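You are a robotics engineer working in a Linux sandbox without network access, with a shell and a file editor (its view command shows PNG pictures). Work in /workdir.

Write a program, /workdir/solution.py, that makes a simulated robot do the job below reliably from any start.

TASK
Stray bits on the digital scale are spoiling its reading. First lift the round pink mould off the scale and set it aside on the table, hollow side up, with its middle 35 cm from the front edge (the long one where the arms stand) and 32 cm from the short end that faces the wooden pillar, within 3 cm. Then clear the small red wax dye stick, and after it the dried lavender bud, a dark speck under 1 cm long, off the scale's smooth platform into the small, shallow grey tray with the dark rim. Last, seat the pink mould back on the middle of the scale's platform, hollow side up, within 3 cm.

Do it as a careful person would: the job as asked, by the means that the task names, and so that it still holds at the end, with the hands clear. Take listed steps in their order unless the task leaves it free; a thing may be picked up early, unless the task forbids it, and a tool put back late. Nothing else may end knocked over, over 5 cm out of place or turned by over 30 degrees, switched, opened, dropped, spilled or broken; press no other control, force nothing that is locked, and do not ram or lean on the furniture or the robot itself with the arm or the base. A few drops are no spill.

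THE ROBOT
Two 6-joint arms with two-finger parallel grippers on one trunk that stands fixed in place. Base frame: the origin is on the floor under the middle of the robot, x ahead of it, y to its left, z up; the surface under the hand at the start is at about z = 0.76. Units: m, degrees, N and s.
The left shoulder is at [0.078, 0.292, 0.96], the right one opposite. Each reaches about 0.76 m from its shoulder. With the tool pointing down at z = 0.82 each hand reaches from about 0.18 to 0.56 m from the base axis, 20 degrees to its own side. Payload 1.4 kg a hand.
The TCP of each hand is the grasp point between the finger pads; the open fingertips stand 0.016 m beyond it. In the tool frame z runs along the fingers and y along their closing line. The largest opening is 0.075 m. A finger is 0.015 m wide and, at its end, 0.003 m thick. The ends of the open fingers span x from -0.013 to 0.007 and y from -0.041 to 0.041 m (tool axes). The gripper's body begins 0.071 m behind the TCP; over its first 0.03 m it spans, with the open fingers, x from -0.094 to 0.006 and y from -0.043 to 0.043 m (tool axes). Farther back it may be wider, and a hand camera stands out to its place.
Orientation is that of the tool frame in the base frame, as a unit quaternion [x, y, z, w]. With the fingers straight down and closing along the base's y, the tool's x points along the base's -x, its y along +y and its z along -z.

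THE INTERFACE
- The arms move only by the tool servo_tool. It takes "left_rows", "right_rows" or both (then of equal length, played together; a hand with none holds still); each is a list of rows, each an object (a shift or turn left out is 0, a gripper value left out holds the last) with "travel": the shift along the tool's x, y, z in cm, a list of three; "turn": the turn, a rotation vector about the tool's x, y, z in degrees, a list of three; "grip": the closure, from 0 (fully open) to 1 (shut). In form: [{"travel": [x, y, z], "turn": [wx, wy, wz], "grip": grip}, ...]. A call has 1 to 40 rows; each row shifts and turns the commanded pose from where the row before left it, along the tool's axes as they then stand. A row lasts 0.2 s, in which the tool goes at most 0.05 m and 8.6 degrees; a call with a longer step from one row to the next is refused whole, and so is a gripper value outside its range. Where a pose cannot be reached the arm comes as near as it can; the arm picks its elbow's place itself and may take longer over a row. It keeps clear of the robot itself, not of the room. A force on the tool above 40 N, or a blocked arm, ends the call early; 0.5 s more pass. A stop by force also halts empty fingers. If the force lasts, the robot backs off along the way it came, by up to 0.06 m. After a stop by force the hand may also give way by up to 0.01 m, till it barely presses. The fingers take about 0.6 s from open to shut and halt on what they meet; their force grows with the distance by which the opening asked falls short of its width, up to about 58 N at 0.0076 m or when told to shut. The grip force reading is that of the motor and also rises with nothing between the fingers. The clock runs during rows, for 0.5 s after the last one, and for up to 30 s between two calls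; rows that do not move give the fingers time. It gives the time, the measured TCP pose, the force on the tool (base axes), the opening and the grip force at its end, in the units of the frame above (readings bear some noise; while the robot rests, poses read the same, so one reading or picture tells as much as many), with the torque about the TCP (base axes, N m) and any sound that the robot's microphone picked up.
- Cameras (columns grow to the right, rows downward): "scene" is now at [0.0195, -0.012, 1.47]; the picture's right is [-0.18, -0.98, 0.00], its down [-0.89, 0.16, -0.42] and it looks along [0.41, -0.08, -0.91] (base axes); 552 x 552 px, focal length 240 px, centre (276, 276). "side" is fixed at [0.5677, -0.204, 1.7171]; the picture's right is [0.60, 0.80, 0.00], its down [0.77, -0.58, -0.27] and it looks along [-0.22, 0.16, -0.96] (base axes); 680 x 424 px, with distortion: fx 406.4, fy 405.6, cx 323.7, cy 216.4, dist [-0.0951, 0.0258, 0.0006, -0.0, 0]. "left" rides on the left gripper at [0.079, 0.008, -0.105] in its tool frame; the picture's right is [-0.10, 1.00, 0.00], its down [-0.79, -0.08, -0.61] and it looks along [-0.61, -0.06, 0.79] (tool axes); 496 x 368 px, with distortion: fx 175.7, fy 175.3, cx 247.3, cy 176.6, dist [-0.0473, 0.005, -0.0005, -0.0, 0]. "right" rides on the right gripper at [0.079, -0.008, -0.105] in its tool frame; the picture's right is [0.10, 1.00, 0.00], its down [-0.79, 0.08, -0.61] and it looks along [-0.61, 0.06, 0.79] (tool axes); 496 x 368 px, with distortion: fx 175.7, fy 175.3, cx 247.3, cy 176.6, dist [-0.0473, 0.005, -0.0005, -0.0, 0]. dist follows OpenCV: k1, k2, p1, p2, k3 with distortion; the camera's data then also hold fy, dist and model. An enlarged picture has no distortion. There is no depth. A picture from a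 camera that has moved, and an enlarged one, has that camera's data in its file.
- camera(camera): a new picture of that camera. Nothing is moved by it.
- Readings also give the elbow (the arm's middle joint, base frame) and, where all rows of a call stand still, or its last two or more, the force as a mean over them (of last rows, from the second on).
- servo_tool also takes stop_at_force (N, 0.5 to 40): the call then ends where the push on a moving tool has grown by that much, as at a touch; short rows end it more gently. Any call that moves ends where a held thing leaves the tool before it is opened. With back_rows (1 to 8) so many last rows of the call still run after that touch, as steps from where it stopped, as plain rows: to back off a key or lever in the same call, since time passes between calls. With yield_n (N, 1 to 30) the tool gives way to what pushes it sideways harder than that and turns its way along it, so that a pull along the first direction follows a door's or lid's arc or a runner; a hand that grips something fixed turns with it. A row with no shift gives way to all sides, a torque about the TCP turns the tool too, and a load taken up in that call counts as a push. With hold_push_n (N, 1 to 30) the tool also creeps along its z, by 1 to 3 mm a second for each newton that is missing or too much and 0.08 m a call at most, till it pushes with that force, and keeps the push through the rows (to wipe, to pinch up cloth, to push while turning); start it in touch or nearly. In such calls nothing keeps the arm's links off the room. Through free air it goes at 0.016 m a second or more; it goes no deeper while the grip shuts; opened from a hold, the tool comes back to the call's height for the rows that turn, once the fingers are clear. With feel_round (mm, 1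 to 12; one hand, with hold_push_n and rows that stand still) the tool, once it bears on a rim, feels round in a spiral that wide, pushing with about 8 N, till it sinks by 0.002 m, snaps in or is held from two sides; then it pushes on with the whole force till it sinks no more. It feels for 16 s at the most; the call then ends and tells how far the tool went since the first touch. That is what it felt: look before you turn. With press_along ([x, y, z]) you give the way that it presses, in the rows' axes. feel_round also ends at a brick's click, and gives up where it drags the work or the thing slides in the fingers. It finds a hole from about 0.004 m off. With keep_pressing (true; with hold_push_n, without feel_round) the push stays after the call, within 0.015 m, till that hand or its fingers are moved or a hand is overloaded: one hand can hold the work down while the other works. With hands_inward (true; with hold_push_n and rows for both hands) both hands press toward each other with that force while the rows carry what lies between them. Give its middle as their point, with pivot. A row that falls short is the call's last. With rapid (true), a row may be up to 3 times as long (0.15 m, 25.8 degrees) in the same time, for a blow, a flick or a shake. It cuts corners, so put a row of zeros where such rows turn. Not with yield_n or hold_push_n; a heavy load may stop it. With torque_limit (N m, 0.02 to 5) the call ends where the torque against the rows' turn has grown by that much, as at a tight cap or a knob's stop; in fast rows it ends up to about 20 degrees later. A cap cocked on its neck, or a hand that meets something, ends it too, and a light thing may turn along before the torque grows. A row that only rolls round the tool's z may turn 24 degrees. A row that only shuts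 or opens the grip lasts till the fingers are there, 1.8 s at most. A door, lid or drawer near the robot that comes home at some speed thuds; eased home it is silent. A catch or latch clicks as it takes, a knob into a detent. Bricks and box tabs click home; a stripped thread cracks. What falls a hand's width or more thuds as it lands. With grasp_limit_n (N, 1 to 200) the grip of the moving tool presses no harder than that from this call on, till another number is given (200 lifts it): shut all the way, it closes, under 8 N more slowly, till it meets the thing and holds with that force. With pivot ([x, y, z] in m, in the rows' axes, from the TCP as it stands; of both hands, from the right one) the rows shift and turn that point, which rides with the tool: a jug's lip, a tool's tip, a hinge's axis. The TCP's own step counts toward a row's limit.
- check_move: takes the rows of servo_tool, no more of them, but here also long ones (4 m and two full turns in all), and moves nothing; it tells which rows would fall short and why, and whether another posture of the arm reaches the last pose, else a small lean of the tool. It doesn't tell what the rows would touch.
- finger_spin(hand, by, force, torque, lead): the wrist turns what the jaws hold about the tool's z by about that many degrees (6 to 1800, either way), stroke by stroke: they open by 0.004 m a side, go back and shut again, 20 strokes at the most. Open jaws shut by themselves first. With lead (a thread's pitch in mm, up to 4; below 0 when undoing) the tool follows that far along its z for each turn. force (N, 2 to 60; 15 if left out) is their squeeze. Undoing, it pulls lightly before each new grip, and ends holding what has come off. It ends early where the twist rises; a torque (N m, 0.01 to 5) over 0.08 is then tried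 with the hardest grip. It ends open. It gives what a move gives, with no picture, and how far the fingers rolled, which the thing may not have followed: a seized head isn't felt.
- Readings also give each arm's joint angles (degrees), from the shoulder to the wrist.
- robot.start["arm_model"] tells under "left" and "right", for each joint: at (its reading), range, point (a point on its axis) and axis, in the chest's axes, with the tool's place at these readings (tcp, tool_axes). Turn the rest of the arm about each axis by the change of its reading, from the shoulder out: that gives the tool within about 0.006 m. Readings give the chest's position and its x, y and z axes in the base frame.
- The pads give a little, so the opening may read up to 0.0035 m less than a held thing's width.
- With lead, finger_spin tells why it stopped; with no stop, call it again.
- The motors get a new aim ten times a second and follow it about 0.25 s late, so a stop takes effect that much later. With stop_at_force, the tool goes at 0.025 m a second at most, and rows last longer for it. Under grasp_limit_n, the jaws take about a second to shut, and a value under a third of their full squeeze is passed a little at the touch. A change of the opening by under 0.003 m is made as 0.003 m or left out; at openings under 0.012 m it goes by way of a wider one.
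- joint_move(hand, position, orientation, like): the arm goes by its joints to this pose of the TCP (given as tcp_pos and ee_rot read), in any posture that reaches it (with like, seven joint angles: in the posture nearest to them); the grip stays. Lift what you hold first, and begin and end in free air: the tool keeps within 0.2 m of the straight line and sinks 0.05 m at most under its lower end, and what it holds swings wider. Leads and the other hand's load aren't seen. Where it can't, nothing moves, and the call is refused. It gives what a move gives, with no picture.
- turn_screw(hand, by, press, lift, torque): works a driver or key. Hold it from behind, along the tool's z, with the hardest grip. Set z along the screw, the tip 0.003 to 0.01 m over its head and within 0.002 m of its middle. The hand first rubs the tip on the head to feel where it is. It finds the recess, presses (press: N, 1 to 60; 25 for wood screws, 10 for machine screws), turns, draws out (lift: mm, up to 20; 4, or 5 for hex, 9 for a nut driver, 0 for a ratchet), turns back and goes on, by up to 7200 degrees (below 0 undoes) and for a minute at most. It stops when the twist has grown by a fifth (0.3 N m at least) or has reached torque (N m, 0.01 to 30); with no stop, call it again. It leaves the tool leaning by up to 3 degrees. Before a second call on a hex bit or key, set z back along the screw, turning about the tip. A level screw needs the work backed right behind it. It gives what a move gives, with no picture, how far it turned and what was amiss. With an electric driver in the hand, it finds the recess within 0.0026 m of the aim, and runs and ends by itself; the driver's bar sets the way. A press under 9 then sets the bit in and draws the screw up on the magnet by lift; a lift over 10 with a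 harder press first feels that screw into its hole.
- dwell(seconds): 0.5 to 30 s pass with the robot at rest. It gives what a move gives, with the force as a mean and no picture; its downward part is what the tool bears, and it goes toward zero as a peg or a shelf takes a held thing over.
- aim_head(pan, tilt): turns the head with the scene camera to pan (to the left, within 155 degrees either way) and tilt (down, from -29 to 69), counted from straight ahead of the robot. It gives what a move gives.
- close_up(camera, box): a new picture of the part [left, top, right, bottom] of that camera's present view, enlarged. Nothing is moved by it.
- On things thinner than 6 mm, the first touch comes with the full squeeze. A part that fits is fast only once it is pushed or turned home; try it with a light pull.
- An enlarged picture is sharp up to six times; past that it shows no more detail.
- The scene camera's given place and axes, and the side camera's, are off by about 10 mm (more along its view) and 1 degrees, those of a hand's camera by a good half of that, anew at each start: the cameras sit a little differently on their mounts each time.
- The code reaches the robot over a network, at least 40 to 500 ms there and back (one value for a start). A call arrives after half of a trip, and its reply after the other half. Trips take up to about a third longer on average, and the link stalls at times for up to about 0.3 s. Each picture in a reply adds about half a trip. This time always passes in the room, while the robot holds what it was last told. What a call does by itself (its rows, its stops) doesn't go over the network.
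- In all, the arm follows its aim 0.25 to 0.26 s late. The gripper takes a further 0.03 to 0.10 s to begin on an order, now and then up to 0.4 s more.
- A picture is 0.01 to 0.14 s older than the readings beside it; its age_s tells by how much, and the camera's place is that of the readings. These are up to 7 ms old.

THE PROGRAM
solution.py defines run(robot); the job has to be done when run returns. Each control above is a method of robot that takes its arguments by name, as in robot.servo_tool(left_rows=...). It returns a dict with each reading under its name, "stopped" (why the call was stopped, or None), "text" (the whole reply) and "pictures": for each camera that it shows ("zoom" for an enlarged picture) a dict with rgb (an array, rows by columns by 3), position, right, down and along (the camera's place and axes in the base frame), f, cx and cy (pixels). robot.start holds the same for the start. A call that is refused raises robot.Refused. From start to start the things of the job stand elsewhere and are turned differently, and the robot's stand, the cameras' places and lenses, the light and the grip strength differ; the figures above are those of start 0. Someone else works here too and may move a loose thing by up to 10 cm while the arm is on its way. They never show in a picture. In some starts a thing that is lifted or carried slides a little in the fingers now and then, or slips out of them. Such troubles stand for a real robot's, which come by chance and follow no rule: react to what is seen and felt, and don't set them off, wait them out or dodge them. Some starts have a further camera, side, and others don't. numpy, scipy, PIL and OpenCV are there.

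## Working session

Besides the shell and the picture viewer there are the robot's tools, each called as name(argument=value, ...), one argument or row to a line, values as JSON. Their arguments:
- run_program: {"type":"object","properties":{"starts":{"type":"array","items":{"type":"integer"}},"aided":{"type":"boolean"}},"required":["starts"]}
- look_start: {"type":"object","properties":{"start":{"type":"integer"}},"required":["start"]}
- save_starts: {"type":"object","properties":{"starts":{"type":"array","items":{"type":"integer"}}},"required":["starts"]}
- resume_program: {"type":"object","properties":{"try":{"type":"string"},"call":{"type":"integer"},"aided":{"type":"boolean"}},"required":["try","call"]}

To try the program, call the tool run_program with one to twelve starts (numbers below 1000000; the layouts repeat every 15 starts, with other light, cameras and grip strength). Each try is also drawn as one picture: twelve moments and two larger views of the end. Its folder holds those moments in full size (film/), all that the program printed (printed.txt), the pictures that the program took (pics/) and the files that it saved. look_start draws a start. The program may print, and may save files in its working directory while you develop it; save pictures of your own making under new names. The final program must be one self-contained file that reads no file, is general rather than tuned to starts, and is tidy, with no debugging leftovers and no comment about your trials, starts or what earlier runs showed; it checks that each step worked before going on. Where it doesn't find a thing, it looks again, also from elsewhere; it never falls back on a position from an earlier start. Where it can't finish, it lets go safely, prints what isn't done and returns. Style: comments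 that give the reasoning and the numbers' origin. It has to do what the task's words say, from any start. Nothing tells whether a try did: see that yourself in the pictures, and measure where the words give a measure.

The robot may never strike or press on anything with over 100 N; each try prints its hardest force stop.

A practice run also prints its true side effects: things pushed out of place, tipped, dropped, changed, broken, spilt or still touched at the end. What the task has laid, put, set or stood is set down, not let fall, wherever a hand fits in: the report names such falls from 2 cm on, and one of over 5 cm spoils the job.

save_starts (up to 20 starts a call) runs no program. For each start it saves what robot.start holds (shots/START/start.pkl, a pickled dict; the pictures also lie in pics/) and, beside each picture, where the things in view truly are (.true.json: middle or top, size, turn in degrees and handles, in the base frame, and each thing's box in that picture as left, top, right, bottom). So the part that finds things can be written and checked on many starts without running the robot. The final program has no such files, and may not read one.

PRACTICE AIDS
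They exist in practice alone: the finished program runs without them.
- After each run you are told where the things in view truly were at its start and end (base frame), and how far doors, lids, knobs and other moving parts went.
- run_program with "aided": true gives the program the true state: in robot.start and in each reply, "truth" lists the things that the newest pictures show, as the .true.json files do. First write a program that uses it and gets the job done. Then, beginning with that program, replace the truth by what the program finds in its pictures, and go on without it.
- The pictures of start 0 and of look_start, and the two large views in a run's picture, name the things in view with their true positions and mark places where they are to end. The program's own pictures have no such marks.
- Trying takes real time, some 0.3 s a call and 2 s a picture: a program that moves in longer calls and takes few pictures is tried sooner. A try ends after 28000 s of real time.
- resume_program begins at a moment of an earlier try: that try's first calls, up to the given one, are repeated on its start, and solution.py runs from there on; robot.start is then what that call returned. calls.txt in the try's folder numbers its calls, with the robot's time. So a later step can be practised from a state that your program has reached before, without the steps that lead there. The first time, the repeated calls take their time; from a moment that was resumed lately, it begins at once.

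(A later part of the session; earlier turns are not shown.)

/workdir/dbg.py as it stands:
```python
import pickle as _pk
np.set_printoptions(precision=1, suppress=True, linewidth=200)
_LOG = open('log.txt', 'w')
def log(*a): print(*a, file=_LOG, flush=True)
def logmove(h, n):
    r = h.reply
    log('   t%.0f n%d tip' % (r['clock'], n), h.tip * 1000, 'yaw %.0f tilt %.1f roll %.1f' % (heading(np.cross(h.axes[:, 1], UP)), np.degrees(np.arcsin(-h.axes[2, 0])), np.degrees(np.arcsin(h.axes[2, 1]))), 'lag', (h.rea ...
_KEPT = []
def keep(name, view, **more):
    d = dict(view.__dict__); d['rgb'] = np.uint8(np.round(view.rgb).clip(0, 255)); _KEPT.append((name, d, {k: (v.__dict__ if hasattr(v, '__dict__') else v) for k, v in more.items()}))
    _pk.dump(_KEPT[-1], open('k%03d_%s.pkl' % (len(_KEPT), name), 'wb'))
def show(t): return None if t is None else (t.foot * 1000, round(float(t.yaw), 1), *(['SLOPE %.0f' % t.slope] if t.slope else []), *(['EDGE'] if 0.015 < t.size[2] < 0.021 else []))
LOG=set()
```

run_program(
  starts=[51,1000,1001,1002,1003,1004,1005,1007],
  aided=true,
)

```text
start 51: the program ran to its end; ended at 272 s after 179 calls; force stops 0; side effects: none; picture: runs/035_start51/film.png
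truly, at the start (base frame, m): seven-petal silicone mould middle [0.35, 0.158, 0.812], turned -90.0 degrees; white desk top top [0.34, -0.2, 0.76], turned -90.0 degrees; wax dye stick middle [0.375, 0.063, 0.807], turned -90.0 degrees; small weighing tray top [0.381, -0.177, 0.763], turned -140.0 degrees; scale platform top [0.35, 0.118, 0.801], turned -90.0 degrees; tare button middle [0.3, 0.004, 0.783], slid to -0.0 (shut 0.0, open 0.002); digital scale middle [0.35, 0.102, 0.78], turned 0.0 degrees; small weighing tray middle [0.381, -0.177, 0.766], turned -140.0 degrees; scale power button middle [0.406, 0.005, 0.784], slid to -0.0 (shut 0.0, open 0.002); blue hand fan rotor middle [0.609, -0.165, 0.803], turned to 0.0 degrees (shut 0.0, open 360.0); blue hand fan middle [0.611, -0.204, 0.792], turned -87.0 degrees; blue hand fan button middle [0.611, -0.213, 0.808], slid to -0.0 (shut 0.0, open 0.002); modelling tool middle [0.619, -0.029, 0.77], turned -84.0 degrees; steel tray middle [0.575, 0.235, 0.769], turned -90.0 degrees; black hand fan rotor middle [0.662, -0.159, 0.844], turned to 0.0 degrees (shut 0.0, open 360.0); black hand fan button middle [0.652, -0.202, 0.829], slid to -0.0 (shut 0.0, open 0.002)
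truly, at the end (base frame, m): seven-petal silicone mould middle [0.352, 0.118, 0.812], turned -84.0 degrees; white desk top top [0.34, -0.2, 0.76], turned -90.0 degrees; wax dye stick middle [0.383, -0.183, 0.77], turned -139.0 degrees; small weighing tray top [0.378, -0.179, 0.763], turned -138.0 degrees; dried lavender bud middle [0.338, -0.171, 0.765], turned -136.0 degrees; scale platform top [0.35, 0.118, 0.801], turned -90.0 degrees; wax rose middle [0.5, 0.415, 0.775], turned -90.0 degrees; wax blossom middle [0.435, 0.661, 0.767], turned -95.0 degrees; wax star middle [0.486, 0.656, 0.765], turned -93.0 degrees; small weighing tray middle [0.378, -0.179, 0.766], turned -138.0 degrees; drawer key middle [0.622, 0.465, 0.762], turned -70.0 degrees; wax bear middle [0.538, 0.662, 0.77], turned -79.0 degrees; wax medallion middle [0.487, 0.71, 0.766], turned -99.0 degrees; large fresh five-petal wax flower middle [0.6, 0.285, 0.778], turned -90.0 degrees; five-petal silicone mould middle [0.6, 0.285, 0.777], turned -90.0 degrees; digital scale middle [0.35, 0.103, 0.78], turned 0.0 degrees
truly, parts that move: tare button slides from 0 (shut) to 2 (open) mm: -0 at the start, -0 to -0 on the way, -0 at the end; scale power button slides from 0 (shut) to 2 (open) mm: -0 at the start, -0 to -0 on the way, -0 at the end; blue hand fan rotor turns from 0 (shut) to 360 (open) degrees: 0 at the start, 0 to 0 on the way, 0 at the end; blue hand fan button slides from 0 (shut) to 2 (open) mm: -0 at the start, -0 to -0 on the way, -0 at the end; black hand fan rotor turns from 0 (shut) to 360 (open) degrees: 0 at the start, 0 to 0 on the way, 0 at the end; black hand fan button slides from 0 (shut) to 2 (open) mm: -0 at the start, -0 to -0 on the way, -0 at the end
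GAINS {}
All is done.

start 1000: the program ran to its end; ended at 328 s after 213 calls; force stops 0; side effects: none; picture: runs/035_start1000/film.png
truly, at the start (base frame, m): seven-petal silicone mould middle [0.4, 0.108, 0.812], turned -90.0 degrees; white desk top top [0.39, -0.25, 0.76], turned -90.0 degrees; wax dye stick middle [0.425, 0.013, 0.807], turned -90.0 degrees; small weighing tray top [0.442, -0.253, 0.763], turned -63.0 degrees; scale platform top [0.4, 0.068, 0.801], turned -90.0 degrees; tare button middle [0.35, -0.046, 0.783], slid to -0.0 (shut 0.0, open 0.002); small weighing tray middle [0.442, -0.253, 0.766], turned -63.0 degrees; scale power button middle [0.456, -0.045, 0.784], slid to -0.0 (shut 0.0, open 0.002); digital scale middle [0.4, 0.052, 0.78], turned 0.0 degrees; lockable drawer middle [0.344, -0.067, 0.64], slid to 0.0 (shut 0.0, open 0.33); blue hand fan rotor middle [0.659, -0.215, 0.803], turned to 0.0 degrees (shut 0.0, open 360.0); blue hand fan middle [0.661, -0.254, 0.792], turned -87.0 degrees; blue hand fan button middle [0.661, -0.263, 0.808], slid to -0.0 (shut 0.0, open 0.002); wax blossom middle [0.485, 0.611, 0.767], turned -95.0 degrees; wax rose middle [0.55, 0.365, 0.775], turned -90.0 degrees; modelling tool middle [0.669, -0.079, 0.77], turned -84.0 degrees
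truly, at the end (base frame, m): seven-petal silicone mould middle [0.406, 0.07, 0.812], turned -86.0 degrees; white desk top top [0.39, -0.25, 0.76], turned -90.0 degrees; wax dye stick middle [0.443, -0.258, 0.77], turned -62.0 degrees; small weighing tray top [0.439, -0.256, 0.763], turned -63.0 degrees; dried lavender bud middle [0.402, -0.25, 0.765], turned 119.0 degrees; scale platform top [0.4, 0.068, 0.801], turned -90.0 degrees; wax blossom middle [0.485, 0.611, 0.767], turned -95.0 degrees; wax rose middle [0.55, 0.365, 0.775], turned -90.0 degrees; small weighing tray middle [0.439, -0.256, 0.766], turned -63.0 degrees; wax pumpkin middle [0.482, 0.649, 0.771], turned -102.0 degrees; wax star middle [0.536, 0.606, 0.765], turned -93.0 degrees; wax daisy middle [0.486, 0.691, 0.765], turned -84.0 degrees; wax medallion middle [0.537, 0.66, 0.766], turned -99.0 degrees; wax bear middle [0.588, 0.612, 0.77], turned -79.0 degrees; small wax daisy middle [0.529, 0.699, 0.765], turned -96.0 degrees; wax leaf middle [0.486, 0.738, 0.765], turned -103.0 degrees
truly, parts that move: tare button slides from 0 (shut) to 2 (open) mm: -0 at the start, -0 to -0 on the way, -0 at the end; scale power button slides from 0 (shut) to 2 (open) mm: -0 at the start, -0 to -0 on the way, -0 at the end; lockable drawer slides from 0 (shut) to 330 (open) mm: 0 at the start, 0 to 0 on the way, 0 at the end; blue hand fan rotor turns from 0 (shut) to 360 (open) degrees: 0 at the start, 0 to 0 on the way, 0 at the end; blue hand fan button slides from 0 (shut) to 2 (open) mm: -0 at the start, -0 to -0 on the way, -0 at the end; black hand fan button slides from 0 (shut) to 2 (open) mm: -0 at the start, -0 to -0 on the way, -0 at the end; black hand fan rotor turns from 0 (shut) to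 360 (open) degrees: 0 at the start, 0 to 0 on the way, 0 at the end
GAINS {'scene': 3}
All is done.

start 1001: the program ran to its end; ended at 316 s after 207 calls; force stops 0; side effects: none; picture: runs/035_start1001/film.png
truly, at the start (base frame, m): seven-petal silicone mould middle [0.4, 0.108, 0.812], turned -90.0 degrees; white desk top top [0.39, -0.25, 0.76], turned -90.0 degrees; wax dye stick middle [0.425, 0.013, 0.807], turned -90.0 degrees; small weighing tray top [0.26, -0.143, 0.763], turned 51.0 degrees; scale platform top [0.4, 0.068, 0.801], turned -90.0 degrees; tare button middle [0.35, -0.046, 0.783], slid to -0.0 (shut 0.0, open 0.002); small weighing tray middle [0.26, -0.143, 0.766], turned 51.0 degrees; scale power button middle [0.456, -0.045, 0.784], slid to -0.0 (shut 0.0, open 0.002); digital scale middle [0.4, 0.052, 0.78], turned 0.0 degrees; lockable drawer middle [0.344, -0.067, 0.64], slid to 0.0 (shut 0.0, open 0.33); blue hand fan rotor middle [0.659, -0.215, 0.803], turned to 0.0 degrees (shut 0.0, open 360.0); blue hand fan middle [0.661, -0.254, 0.792], turned -87.0 degrees; wax blossom middle [0.485, 0.611, 0.767], turned -95.0 degrees; modelling tool middle [0.669, -0.079, 0.77], turned -84.0 degrees; wax rose middle [0.55, 0.365, 0.775], turned -90.0 degrees; wax pumpkin middle [0.482, 0.649, 0.771], turned -102.0 degrees
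truly, at the end (base frame, m): seven-petal silicone mould middle [0.405, 0.073, 0.812], turned -96.0 degrees; white desk top top [0.39, -0.25, 0.76], turned -90.0 degrees; wax dye stick middle [0.273, -0.149, 0.77], turned 53.0 degrees; small weighing tray top [0.26, -0.149, 0.763], turned 51.0 degrees; dried lavender bud middle [0.268, -0.181, 0.765], turned -129.0 degrees; scale platform top [0.4, 0.068, 0.801], turned -90.0 degrees; wax blossom middle [0.485, 0.611, 0.767], turned -95.0 degrees; wax rose middle [0.55, 0.365, 0.775], turned -90.0 degrees; wax pumpkin middle [0.482, 0.649, 0.771], turned -102.0 degrees; small weighing tray middle [0.26, -0.149, 0.766], turned 51.0 degrees; wax daisy middle [0.486, 0.691, 0.765], turned -84.0 degrees; wax medallion middle [0.537, 0.66, 0.766], turned -99.0 degrees; small wax daisy middle [0.529, 0.699, 0.765], turned -96.0 degrees; wax leaf middle [0.486, 0.738, 0.765], turned -103.0 degrees; drawer key middle [0.671, 0.415, 0.762], turned -70.0 degrees; wax bear middle [0.538, 0.741, 0.772], turned -79.0 degrees
truly, parts that move: tare button slides from 0 (shut) to 2 (open) mm: -0 at the start, -0 to -0 on the way, -0 at the end; scale power button slides from 0 (shut) to 2 (open) mm: -0 at the start, -0 to -0 on the way, -0 at the end; lockable drawer slides from 0 (shut) to 330 (open) mm: 0 at the start, 0 to 0 on the way, 0 at the end; blue hand fan rotor turns from 0 (shut) to 360 (open) degrees: 0 at the start, 0 to 0 on the way, 0 at the end; black hand fan rotor turns from 0 (shut) to 360 (open) degrees: 0 at the start, 0 to 0 on the way, 0 at the end
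GAINS {'scene': 4}
All is done.

start 1002: the program ran to its end; ended at 252 s after 179 calls; force stops 0; side effects: none; picture: runs/035_start1002/film.png
truly, at the start (base frame, m): seven-petal silicone mould middle [0.4, 0.058, 0.812], turned -90.0 degrees; white desk top top [0.39, -0.3, 0.76], turned -90.0 degrees; wax dye stick middle [0.425, -0.037, 0.807], turned -90.0 degrees; small weighing tray top [0.379, -0.19, 0.763], turned -20.0 degrees; scale platform top [0.4, 0.018, 0.801], turned -90.0 degrees; digital scale middle [0.4, 0.002, 0.78], turned 0.0 degrees; tare button middle [0.35, -0.096, 0.783], slid to -0.0 (shut 0.0, open 0.002); scale power button middle [0.456, -0.095, 0.784], slid to -0.0 (shut 0.0, open 0.002); small weighing tray middle [0.379, -0.19, 0.766], turned -20.0 degrees; steel tray middle [0.625, 0.135, 0.769], turned -90.0 degrees; lockable drawer middle [0.344, -0.117, 0.64], slid to 0.0 (shut 0.0, open 0.33); wax rose middle [0.55, 0.315, 0.775], turned -90.0 degrees; large fresh five-petal wax flower middle [0.65, 0.185, 0.778], turned -90.0 degrees; five-petal silicone mould middle [0.65, 0.185, 0.777], turned -90.0 degrees; wax dye stick middle [0.693, -0.047, 0.77], turned -87.0 degrees; modelling tool middle [0.669, -0.129, 0.77], turned -84.0 degrees
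truly, at the end (base frame, m): seven-petal silicone mould middle [0.402, 0.017, 0.812], turned -123.0 degrees; white desk top top [0.39, -0.3, 0.76], turned -90.0 degrees; wax dye stick middle [0.387, -0.185, 0.77], turned -16.0 degrees; small weighing tray top [0.377, -0.19, 0.763], turned -20.0 degrees; dried lavender bud middle [0.355, -0.212, 0.765], turned -112.0 degrees; scale platform top [0.401, 0.018, 0.801], turned -90.0 degrees; wax blossom middle [0.485, 0.561, 0.767], turned -95.0 degrees; wax pumpkin middle [0.482, 0.599, 0.771], turned -102.0 degrees; wax star middle [0.536, 0.556, 0.765], turned -93.0 degrees; wax daisy middle [0.486, 0.641, 0.765], turned -84.0 degrees; wax rose middle [0.55, 0.315, 0.775], turned -90.0 degrees; wax medallion middle [0.537, 0.61, 0.766], turned -99.0 degrees; small weighing tray middle [0.377, -0.19, 0.766], turned -20.0 degrees; wax leaf middle [0.486, 0.688, 0.765], turned -103.0 degrees; small wax daisy middle [0.529, 0.649, 0.765], turned -96.0 degrees; wax bear middle [0.588, 0.562, 0.77], turned -79.0 degrees
truly, parts that move: tare button slides from 0 (shut) to 2 (open) mm: -0 at the start, -0 to -0 on the way, -0 at the end; scale power button slides from 0 (shut) to 2 (open) mm: -0 at the start, -0 to -0 on the way, -0 at the end; lockable drawer slides from 0 (shut) to 330 (open) mm: 0 at the start, 0 to 0 on the way, 0 at the end; blue hand fan rotor turns from 0 (shut) to 360 (open) degrees: 0 at the start, 0 to 0 on the way, 0 at the end; black hand fan rotor turns from 0 (shut) to 360 (open) degrees: 0 at the start, 0 to 0 on the way, 0 at the end; blue hand fan button slides from 0 (shut) to 2 (open) mm: -0 at the start, -0 to -0 on the way, -0 at the end
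GAINS {'right': 3}
All is done.

start 1003: the program ran to its end; ended at 253 s after 186 calls; force stops 0; side effects: none; picture: runs/035_start1003/film.png
truly, at the start (base frame, m): seven-petal silicone mould middle [0.4, 0.108, 0.812], turned -90.0 degrees; white desk top top [0.39, -0.25, 0.76], turned -90.0 degrees; wax dye stick middle [0.425, 0.013, 0.807], turned -90.0 degrees; small weighing tray top [0.43, -0.27, 0.763], turned -118.0 degrees; scale platform top [0.4, 0.068, 0.801], turned -90.0 degrees; small weighing tray middle [0.43, -0.27, 0.766], turned -118.0 degrees; tare button middle [0.35, -0.046, 0.783], slid to -0.0 (shut 0.0, open 0.002); scale power button middle [0.456, -0.045, 0.784], slid to -0.0 (shut 0.0, open 0.002); wax blossom middle [0.485, 0.611, 0.767], turned -95.0 degrees; wax rose middle [0.55, 0.365, 0.775], turned -90.0 degrees; wax pumpkin middle [0.482, 0.649, 0.771], turned -102.0 degrees; wax star middle [0.536, 0.606, 0.765], turned -93.0 degrees; digital scale middle [0.4, 0.052, 0.78], turned 0.0 degrees; wax daisy middle [0.486, 0.691, 0.765], turned -84.0 degrees; wax medallion middle [0.537, 0.66, 0.766], turned -99.0 degrees; wax bear middle [0.588, 0.612, 0.77], turned -79.0 degrees
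truly, at the end (base frame, m): seven-petal silicone mould middle [0.405, 0.062, 0.812], turned -86.0 degrees; white desk top top [0.39, -0.25, 0.76], turned -90.0 degrees; wax dye stick middle [0.437, -0.275, 0.77], turned -120.0 degrees; small weighing tray top [0.429, -0.275, 0.763], turned -121.0 degrees; dried lavender bud middle [0.444, -0.308, 0.765], turned 150.0 degrees; scale platform top [0.4, 0.068, 0.801], turned -90.0 degrees; wax blossom middle [0.485, 0.611, 0.767], turned -95.0 degrees; wax rose middle [0.55, 0.365, 0.775], turned -90.0 degrees; small weighing tray middle [0.429, -0.275, 0.766], turned -121.0 degrees; wax pumpkin middle [0.482, 0.649, 0.771], turned -102.0 degrees; wax star middle [0.536, 0.606, 0.765], turned -93.0 degrees; wax daisy middle [0.486, 0.691, 0.765], turned -84.0 degrees; wax medallion middle [0.537, 0.66, 0.766], turned -99.0 degrees; wax bear middle [0.588, 0.612, 0.77], turned -79.0 degrees; small wax daisy middle [0.529, 0.699, 0.765], turned -96.0 degrees; wax leaf middle [0.486, 0.738, 0.765], turned -103.0 degrees
truly, parts that move: tare button slides from 0 (shut) to 2 (open) mm: -0 at the start, -0 to -0 on the way, -0 at the end; scale power button slides from 0 (shut) to 2 (open) mm: -0 at the start, -0 to -0 on the way, -0 at the end; blue hand fan rotor turns from 0 (shut) to 360 (open) degrees: 0 at the start, 0 to 0 on the way, 0 at the end; blue hand fan button slides from 0 (shut) to 2 (open) mm: -0 at the start, -0 to -0 on the way, -0 at the end; lockable drawer slides from 0 (shut) to 330 (open) mm: 0 at the start, 0 to 0 on the way, 0 at the end; black hand fan rotor turns from 0 (shut) to 360 (open) degrees: 0 at the start, 0 to 0 on the way, 0 at the end; black hand fan button slides from 0 (shut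) to 2 (open) mm: -0 at the start, -0 to -0 on the way, -0 at the end
GAINS {'right': 4}
All is done.

start 1004: the program ran to its end; ended at 237 s after 173 calls; force stops 0; side effects: none; picture: runs/035_start1004/film.png
truly, at the start (base frame, m): seven-petal silicone mould middle [0.4, 0.108, 0.812], turned -90.0 degrees; white desk top top [0.39, -0.25, 0.76], turned -90.0 degrees; wax dye stick middle [0.425, 0.013, 0.807], turned -90.0 degrees; small weighing tray top [0.38, -0.216, 0.763], turned -122.0 degrees; scale platform top [0.4, 0.068, 0.801], turned -90.0 degrees; small weighing tray middle [0.38, -0.216, 0.766], turned -122.0 degrees; tare button middle [0.35, -0.046, 0.783], slid to -0.0 (shut 0.0, open 0.002); scale power button middle [0.456, -0.045, 0.784], slid to -0.0 (shut 0.0, open 0.002); digital scale middle [0.4, 0.052, 0.78], turned 0.0 degrees; lockable drawer middle [0.344, -0.067, 0.64], slid to 0.0 (shut 0.0, open 0.33); wax blossom middle [0.485, 0.611, 0.767], turned -95.0 degrees; blue hand fan rotor middle [0.659, -0.215, 0.803], turned to 0.0 degrees (shut 0.0, open 360.0); wax rose middle [0.55, 0.365, 0.775], turned -90.0 degrees; blue hand fan button middle [0.661, -0.263, 0.808], slid to -0.0 (shut 0.0, open 0.002); blue hand fan middle [0.661, -0.254, 0.792], turned -87.0 degrees; wax pumpkin middle [0.482, 0.649, 0.771], turned -102.0 degrees
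truly, at the end (base frame, m): seven-petal silicone mould middle [0.404, 0.07, 0.812], turned -92.0 degrees; white desk top top [0.39, -0.25, 0.76], turned -90.0 degrees; wax dye stick middle [0.387, -0.215, 0.77], turned -117.0 degrees; small weighing tray top [0.377, -0.219, 0.763], turned -121.0 degrees; dried lavender bud middle [0.375, -0.238, 0.765], turned 145.0 degrees; scale platform top [0.4, 0.068, 0.801], turned -90.0 degrees; wax blossom middle [0.485, 0.611, 0.767], turned -95.0 degrees; wax rose middle [0.55, 0.365, 0.775], turned -90.0 degrees; small weighing tray middle [0.377, -0.219, 0.766], turned -121.0 degrees; wax pumpkin middle [0.482, 0.649, 0.771], turned -102.0 degrees; wax star middle [0.536, 0.606, 0.765], turned -93.0 degrees; wax daisy middle [0.486, 0.691, 0.765], turned -84.0 degrees; wax medallion middle [0.537, 0.66, 0.766], turned -99.0 degrees; wax bear middle [0.588, 0.612, 0.77], turned -79.0 degrees; small wax daisy middle [0.529, 0.699, 0.765], turned -96.0 degrees; wax leaf middle [0.486, 0.738, 0.765], turned -103.0 degrees
truly, parts that move: tare button slides from 0 (shut) to 2 (open) mm: -0 at the start, -0 to -0 on the way, -0 at the end; scale power button slides from 0 (shut) to 2 (open) mm: -0 at the start, -0 to -0 on the way, -0 at the end; lockable drawer slides from 0 (shut) to 330 (open) mm: 0 at the start, 0 to 0 on the way, 0 at the end; blue hand fan rotor turns from 0 (shut) to 360 (open) degrees: 0 at the start, 0 to 0 on the way, 0 at the end; blue hand fan button slides from 0 (shut) to 2 (open) mm: -0 at the start, -0 to -0 on the way, -0 at the end; black hand fan rotor turns from 0 (shut) to 360 (open) degrees: 0 at the start, 0 to 0 on the way, 0 at the end
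GAINS {'scene': 0.11}
All is done.

start 1005: the program ran to its end; ended at 318 s after 179 calls; force stops 0; side effects: none; picture: runs/035_start1005/film.png
truly, at the start (base frame, m): seven-petal silicone mould middle [0.4, 0.158, 0.812], turned -90.0 degrees; white desk top top [0.39, -0.2, 0.76], turned -90.0 degrees; wax dye stick middle [0.425, 0.063, 0.807], turned -90.0 degrees; small weighing tray top [0.415, -0.13, 0.763], turned -131.0 degrees; scale platform top [0.4, 0.118, 0.801], turned -90.0 degrees; digital scale middle [0.4, 0.102, 0.78], turned 0.0 degrees; small weighing tray middle [0.415, -0.13, 0.766], turned -131.0 degrees; tare button middle [0.35, 0.004, 0.783], slid to -0.0 (shut 0.0, open 0.002); scale power button middle [0.456, 0.005, 0.784], slid to -0.0 (shut 0.0, open 0.002); steel tray middle [0.625, 0.235, 0.769], turned -90.0 degrees; blue hand fan rotor middle [0.659, -0.165, 0.803], turned to 0.0 degrees (shut 0.0, open 360.0); blue hand fan middle [0.661, -0.204, 0.792], turned -87.0 degrees; wax rose middle [0.55, 0.415, 0.775], turned -90.0 degrees; large fresh five-petal wax flower middle [0.65, 0.285, 0.778], turned -90.0 degrees; five-petal silicone mould middle [0.65, 0.285, 0.777], turned -90.0 degrees; black hand fan button middle [0.702, -0.203, 0.829], slid to -0.0 (shut 0.0, open 0.002)
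truly, at the end (base frame, m): seven-petal silicone mould middle [0.402, 0.12, 0.812], turned -84.0 degrees; white desk top top [0.39, -0.2, 0.76], turned -90.0 degrees; wax dye stick middle [0.412, -0.138, 0.77], turned -118.0 degrees; small weighing tray top [0.413, -0.129, 0.763], turned -129.0 degrees; dried lavender bud middle [0.392, -0.102, 0.765], turned -126.0 degrees; scale platform top [0.4, 0.118, 0.801], turned -90.0 degrees; wax rose middle [0.55, 0.415, 0.775], turned -90.0 degrees; wax blossom middle [0.485, 0.661, 0.767], turned -95.0 degrees; wax pumpkin middle [0.482, 0.699, 0.771], turned -102.0 degrees; wax star middle [0.536, 0.656, 0.765], turned -93.0 degrees; digital scale middle [0.4, 0.103, 0.78], turned 0.0 degrees; wax daisy middle [0.486, 0.741, 0.765], turned -84.0 degrees; wax medallion middle [0.537, 0.71, 0.766], turned -99.0 degrees; wax bear middle [0.588, 0.662, 0.77], turned -79.0 degrees; drawer key middle [0.672, 0.465, 0.762], turned -70.0 degrees; large fresh five-petal wax flower middle [0.65, 0.285, 0.778], turned -90.0 degrees
truly, parts that move: tare button slides from 0 (shut) to 2 (open) mm: -0 at the start, -0 to -0 on the way, -0 at the end; scale power button slides from 0 (shut) to 2 (open) mm: -0 at the start, -0 to -0 on the way, -0 at the end; blue hand fan rotor turns from 0 (shut) to 360 (open) degrees: 0 at the start, 0 to 0 on the way, 0 at the end; black hand fan button slides from 0 (shut) to 2 (open) mm: -0 at the start, -0 to -0 on the way, -0 at the end; black hand fan rotor turns from 0 (shut) to 360 (open) degrees: 0 at the start, 0 to 0 on the way, 0 at the end
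GAINS {'right': [1.35, 1, 0.72]}
All is done.

start 1007: the program ran to its end; ended at 330 s after 178 calls; force stops 0; side effects: none; picture: runs/035_start1007/film.png
truly, at the start (base frame, m): seven-petal silicone mould middle [0.4, 0.158, 0.812], turned -90.0 degrees; white desk top top [0.39, -0.2, 0.76], turned -90.0 degrees; wax dye stick middle [0.425, 0.063, 0.807], turned -90.0 degrees; small weighing tray top [0.483, -0.177, 0.763], turned -145.0 degrees; scale platform top [0.4, 0.118, 0.801], turned -90.0 degrees; small weighing tray middle [0.483, -0.177, 0.766], turned -145.0 degrees; tare button middle [0.35, 0.004, 0.783], slid to -0.0 (shut 0.0, open 0.002); scale power button middle [0.456, 0.005, 0.784], slid to -0.0 (shut 0.0, open 0.002); digital scale middle [0.4, 0.102, 0.78], turned 0.0 degrees; lockable drawer middle [0.344, -0.017, 0.64], slid to 0.0 (shut 0.0, open 0.33); blue hand fan rotor middle [0.659, -0.165, 0.803], turned to 0.0 degrees (shut 0.0, open 360.0); blue hand fan middle [0.661, -0.204, 0.792], turned -87.0 degrees; black hand fan rotor middle [0.712, -0.159, 0.844], turned to 0.0 degrees (shut 0.0, open 360.0); black hand fan middle [0.701, -0.208, 0.831], turned -103.0 degrees; stick box middle [0.659, -0.277, 0.775], turned -90.0 degrees; modelling tool middle [0.669, -0.029, 0.77], turned -84.0 degrees
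truly, at the end (base frame, m): seven-petal silicone mould middle [0.402, 0.118, 0.812], turned -91.0 degrees; white desk top top [0.39, -0.2, 0.76], turned -90.0 degrees; wax dye stick middle [0.484, -0.181, 0.77], turned -144.0 degrees; small weighing tray top [0.481, -0.18, 0.763], turned -145.0 degrees; dried lavender bud middle [0.475, -0.214, 0.765], turned -145.0 degrees; scale platform top [0.4, 0.119, 0.801], turned -90.0 degrees; wax rose middle [0.55, 0.415, 0.775], turned -90.0 degrees; wax blossom middle [0.485, 0.661, 0.767], turned -95.0 degrees; wax pumpkin middle [0.482, 0.699, 0.771], turned -102.0 degrees; wax star middle [0.536, 0.656, 0.765], turned -93.0 degrees; wax daisy middle [0.486, 0.741, 0.765], turned -84.0 degrees; digital scale middle [0.4, 0.103, 0.78], turned 0.0 degrees; wax medallion middle [0.537, 0.71, 0.766], turned -99.0 degrees; wax bear middle [0.588, 0.662, 0.77], turned -79.0 degrees; drawer key middle [0.672, 0.465, 0.762], turned -70.0 degrees; small weighing tray middle [0.481, -0.18, 0.766], turned -145.0 degrees
truly, parts that move: tare button slides from 0 (shut) to 2 (open) mm: -0 at the start, -0 to -0 on the way, -0 at the end; scale power button slides from 0 (shut) to 2 (open) mm: -0 at the start, -0 to -0 on the way, -0 at the end; lockable drawer slides from 0 (shut) to 330 (open) mm: 0 at the start, 0 to 0 on the way, 0 at the end; blue hand fan rotor turns from 0 (shut) to 360 (open) degrees: 0 at the start, 0 to 0 on the way, 0 at the end; black hand fan rotor turns from 0 (shut) to 360 (open) degrees: 0 at the start, 0 to 0 on the way, 0 at the end; black hand fan button slides from 0 (shut) to 2 (open) mm: -0 at the start, -0 to -0 on the way, -0 at the end
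GAINS {'right': 0.08}
All is done.
```

```bash
cd /workdir && ls && ls runs | tail -20 && wc -l src/*.py && cat build.py
```

```text
MS.pkl
V.pkl
W.pkl
bright.py
build.py
dbg.py
dev.py
drop.py
e1.py
e2.py
e3.py
e4.py
e5.py
e6.py
e7.py
ed.py
env1.py
env2.py
env3.py
expo.py
f1.py
f2.pkl
f2.py
f3.py
f4.py
f5.py
f6.py
f7.py
f8.py
final_024.py
g1.py
g10.py
g11.py
g12.py
g2.py
g3.py
g4.py
g5.py
g6.py
g7.py
g8.py
g9.py
items.pkl
kin.py
lg.sh
lib0.py
mkplan.py
pics
plan.py
r1.py
r2.py
r3.py
reg.py
reg2.py
reg_a.pkl
reg_b.pkl
reg_c.pkl
rep.py
runs
shots
sm.py
solution.py
src
src_v1
src_v2
src_v3
src_v4
src_v5
src_v6
start0
t1.py
t2.py
t3.py
t4.py
t5.py
t6.py
t7.py
tools.py
u1.py
u2.py
u3.py
u3b.py
u4.py
u5.py
u6.py
u7.py
u8.py
u9.py
v
w1.py
w2.py
w3.py
x1.py
x2.py
024_start47
024_start48
024_start49
024_start50
024_start51
024_start52
024_start53
025_start51
034_start1006
034_start1049
034_start1092
034_start51
035_start1000
035_start1001
035_start1002
035_start1003
035_start1004
035_start1005
035_start1007
035_start51
  251 src/a_base.py
  326 src/b_see.py
  207 src/c_see2.py
  321 src/d_arm.py
  724 src/e_job.py
   29 src/y_main.py
 1858 total
import glob,sys,re
mode=sys.argv[1]; extra=sys.argv[2:] 
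files=sorted(glob.glob('/workdir/src/[a-y]_*.py'))
s=''.join(open(f).read() for f in files)
if mode=='final': s=''.join(l for l in s.splitlines(True) if '#DBG' not in l).rstrip('\n')+'\n'
else: s+=open('/workdir/dbg.py').read()
for e in extra: s+=open(e).read() if e.endswith('.py') else '\n'+e+'\n'
compile(s,'solution.py','exec'); open('/workdir/solution.py','w').write(s); print(len(s.splitlines()),'lines')
```

```bash
cd /workdir && for d in runs/035*; do echo $d; grep -h -E "SPOT|LOST|again|lost" $d/log.txt | cut -c1-160; done
```

```text
runs/035_start1000
SPOT from scale [ 132.  -195.3  -41. ]
runs/035_start1001
SURVEY {'tray': (array([ 258.2, -138.2,  760. ]), -38.7), 'stick': (array([422.3,  18.1, 801. ]), 0.1), 'bud': (array([356.3,  22.5, 801. ]), 90.4)} marks 0 LOS
SPOT from scale [ 133.4 -191.   -41. ]
SURVEY {'tray': (array([ 258.2, -138.1,  760. ]), -38.7), 'stick': (array([423.9,  18.3, 801. ]), 0.4), 'bud': (array([356.2,  22.6, 801. ]), 89.4), 'mould': (a
SURVEY {'tray': (array([ 256.1, -141.2,  760. ]), -38.5), 'stick': (array([ 276.1, -141. ,  763. ]), 142.2), 'bud': (array([356.2,  23. , 801. ]), 91.2), 'mould
SURVEY {'tray': (array([ 258.7, -143.7,  760. ]), -38.2), 'stick': (array([ 274.6, -144.2,  763. ]), 142.9), 'bud': (array([ 265.6, -177. ,  763. ]), -138.9), '
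SURVEY {'tray': (array([ 258.7, -143.7,  760. ]), -38.2), 'stick': (array([ 274.6, -144.2,  763. ]), 142.9), 'bud': (array([ 265.6, -176.9,  763. ]), -137.8), '
runs/035_start1002
SPOT from scale [ 132.  -189.3  -41. ]
runs/035_start1003
SPOT from scale [ 156.6 -194.1  -41. ]
runs/035_start1004
SPOT from scale [ 126.7 -191.6  -41. ]
runs/035_start1005
SPOT from scale [ 128.  -191.3  -41. ]
runs/035_start1007
SPOT from scale [ 128.  -191.3  -41. ]
runs/035_start51
SPOT from scale [ 130.  -195.3  -41. ]
SURVEY {'tray': (array([ 369. , -186.5,  760. ]), -50.3), 'mould': (array([469.9, -87.2, 760. ]), 0.0), 'stick': (array([ 375.4, -190.3,  763. ]), -52.5), 'bud'
SURVEY {'tray': (array([ 366.3, -188.3,  760. ]), -48.4), 'mould': (array([469.9, -87.2, 760. ]), 0.0), 'stick': (array([ 372.8, -191.4,  763. ]), 129.1), 'bud'
SURVEY {'tray': (array([ 366.3, -188.3,  760. ]), -48.4), 'mould': (array([342.4, 109.1, 801. ]), 0.0), 'stick': (array([ 372.8, -191.4,  763. ]), 129.1), 'bud'
```

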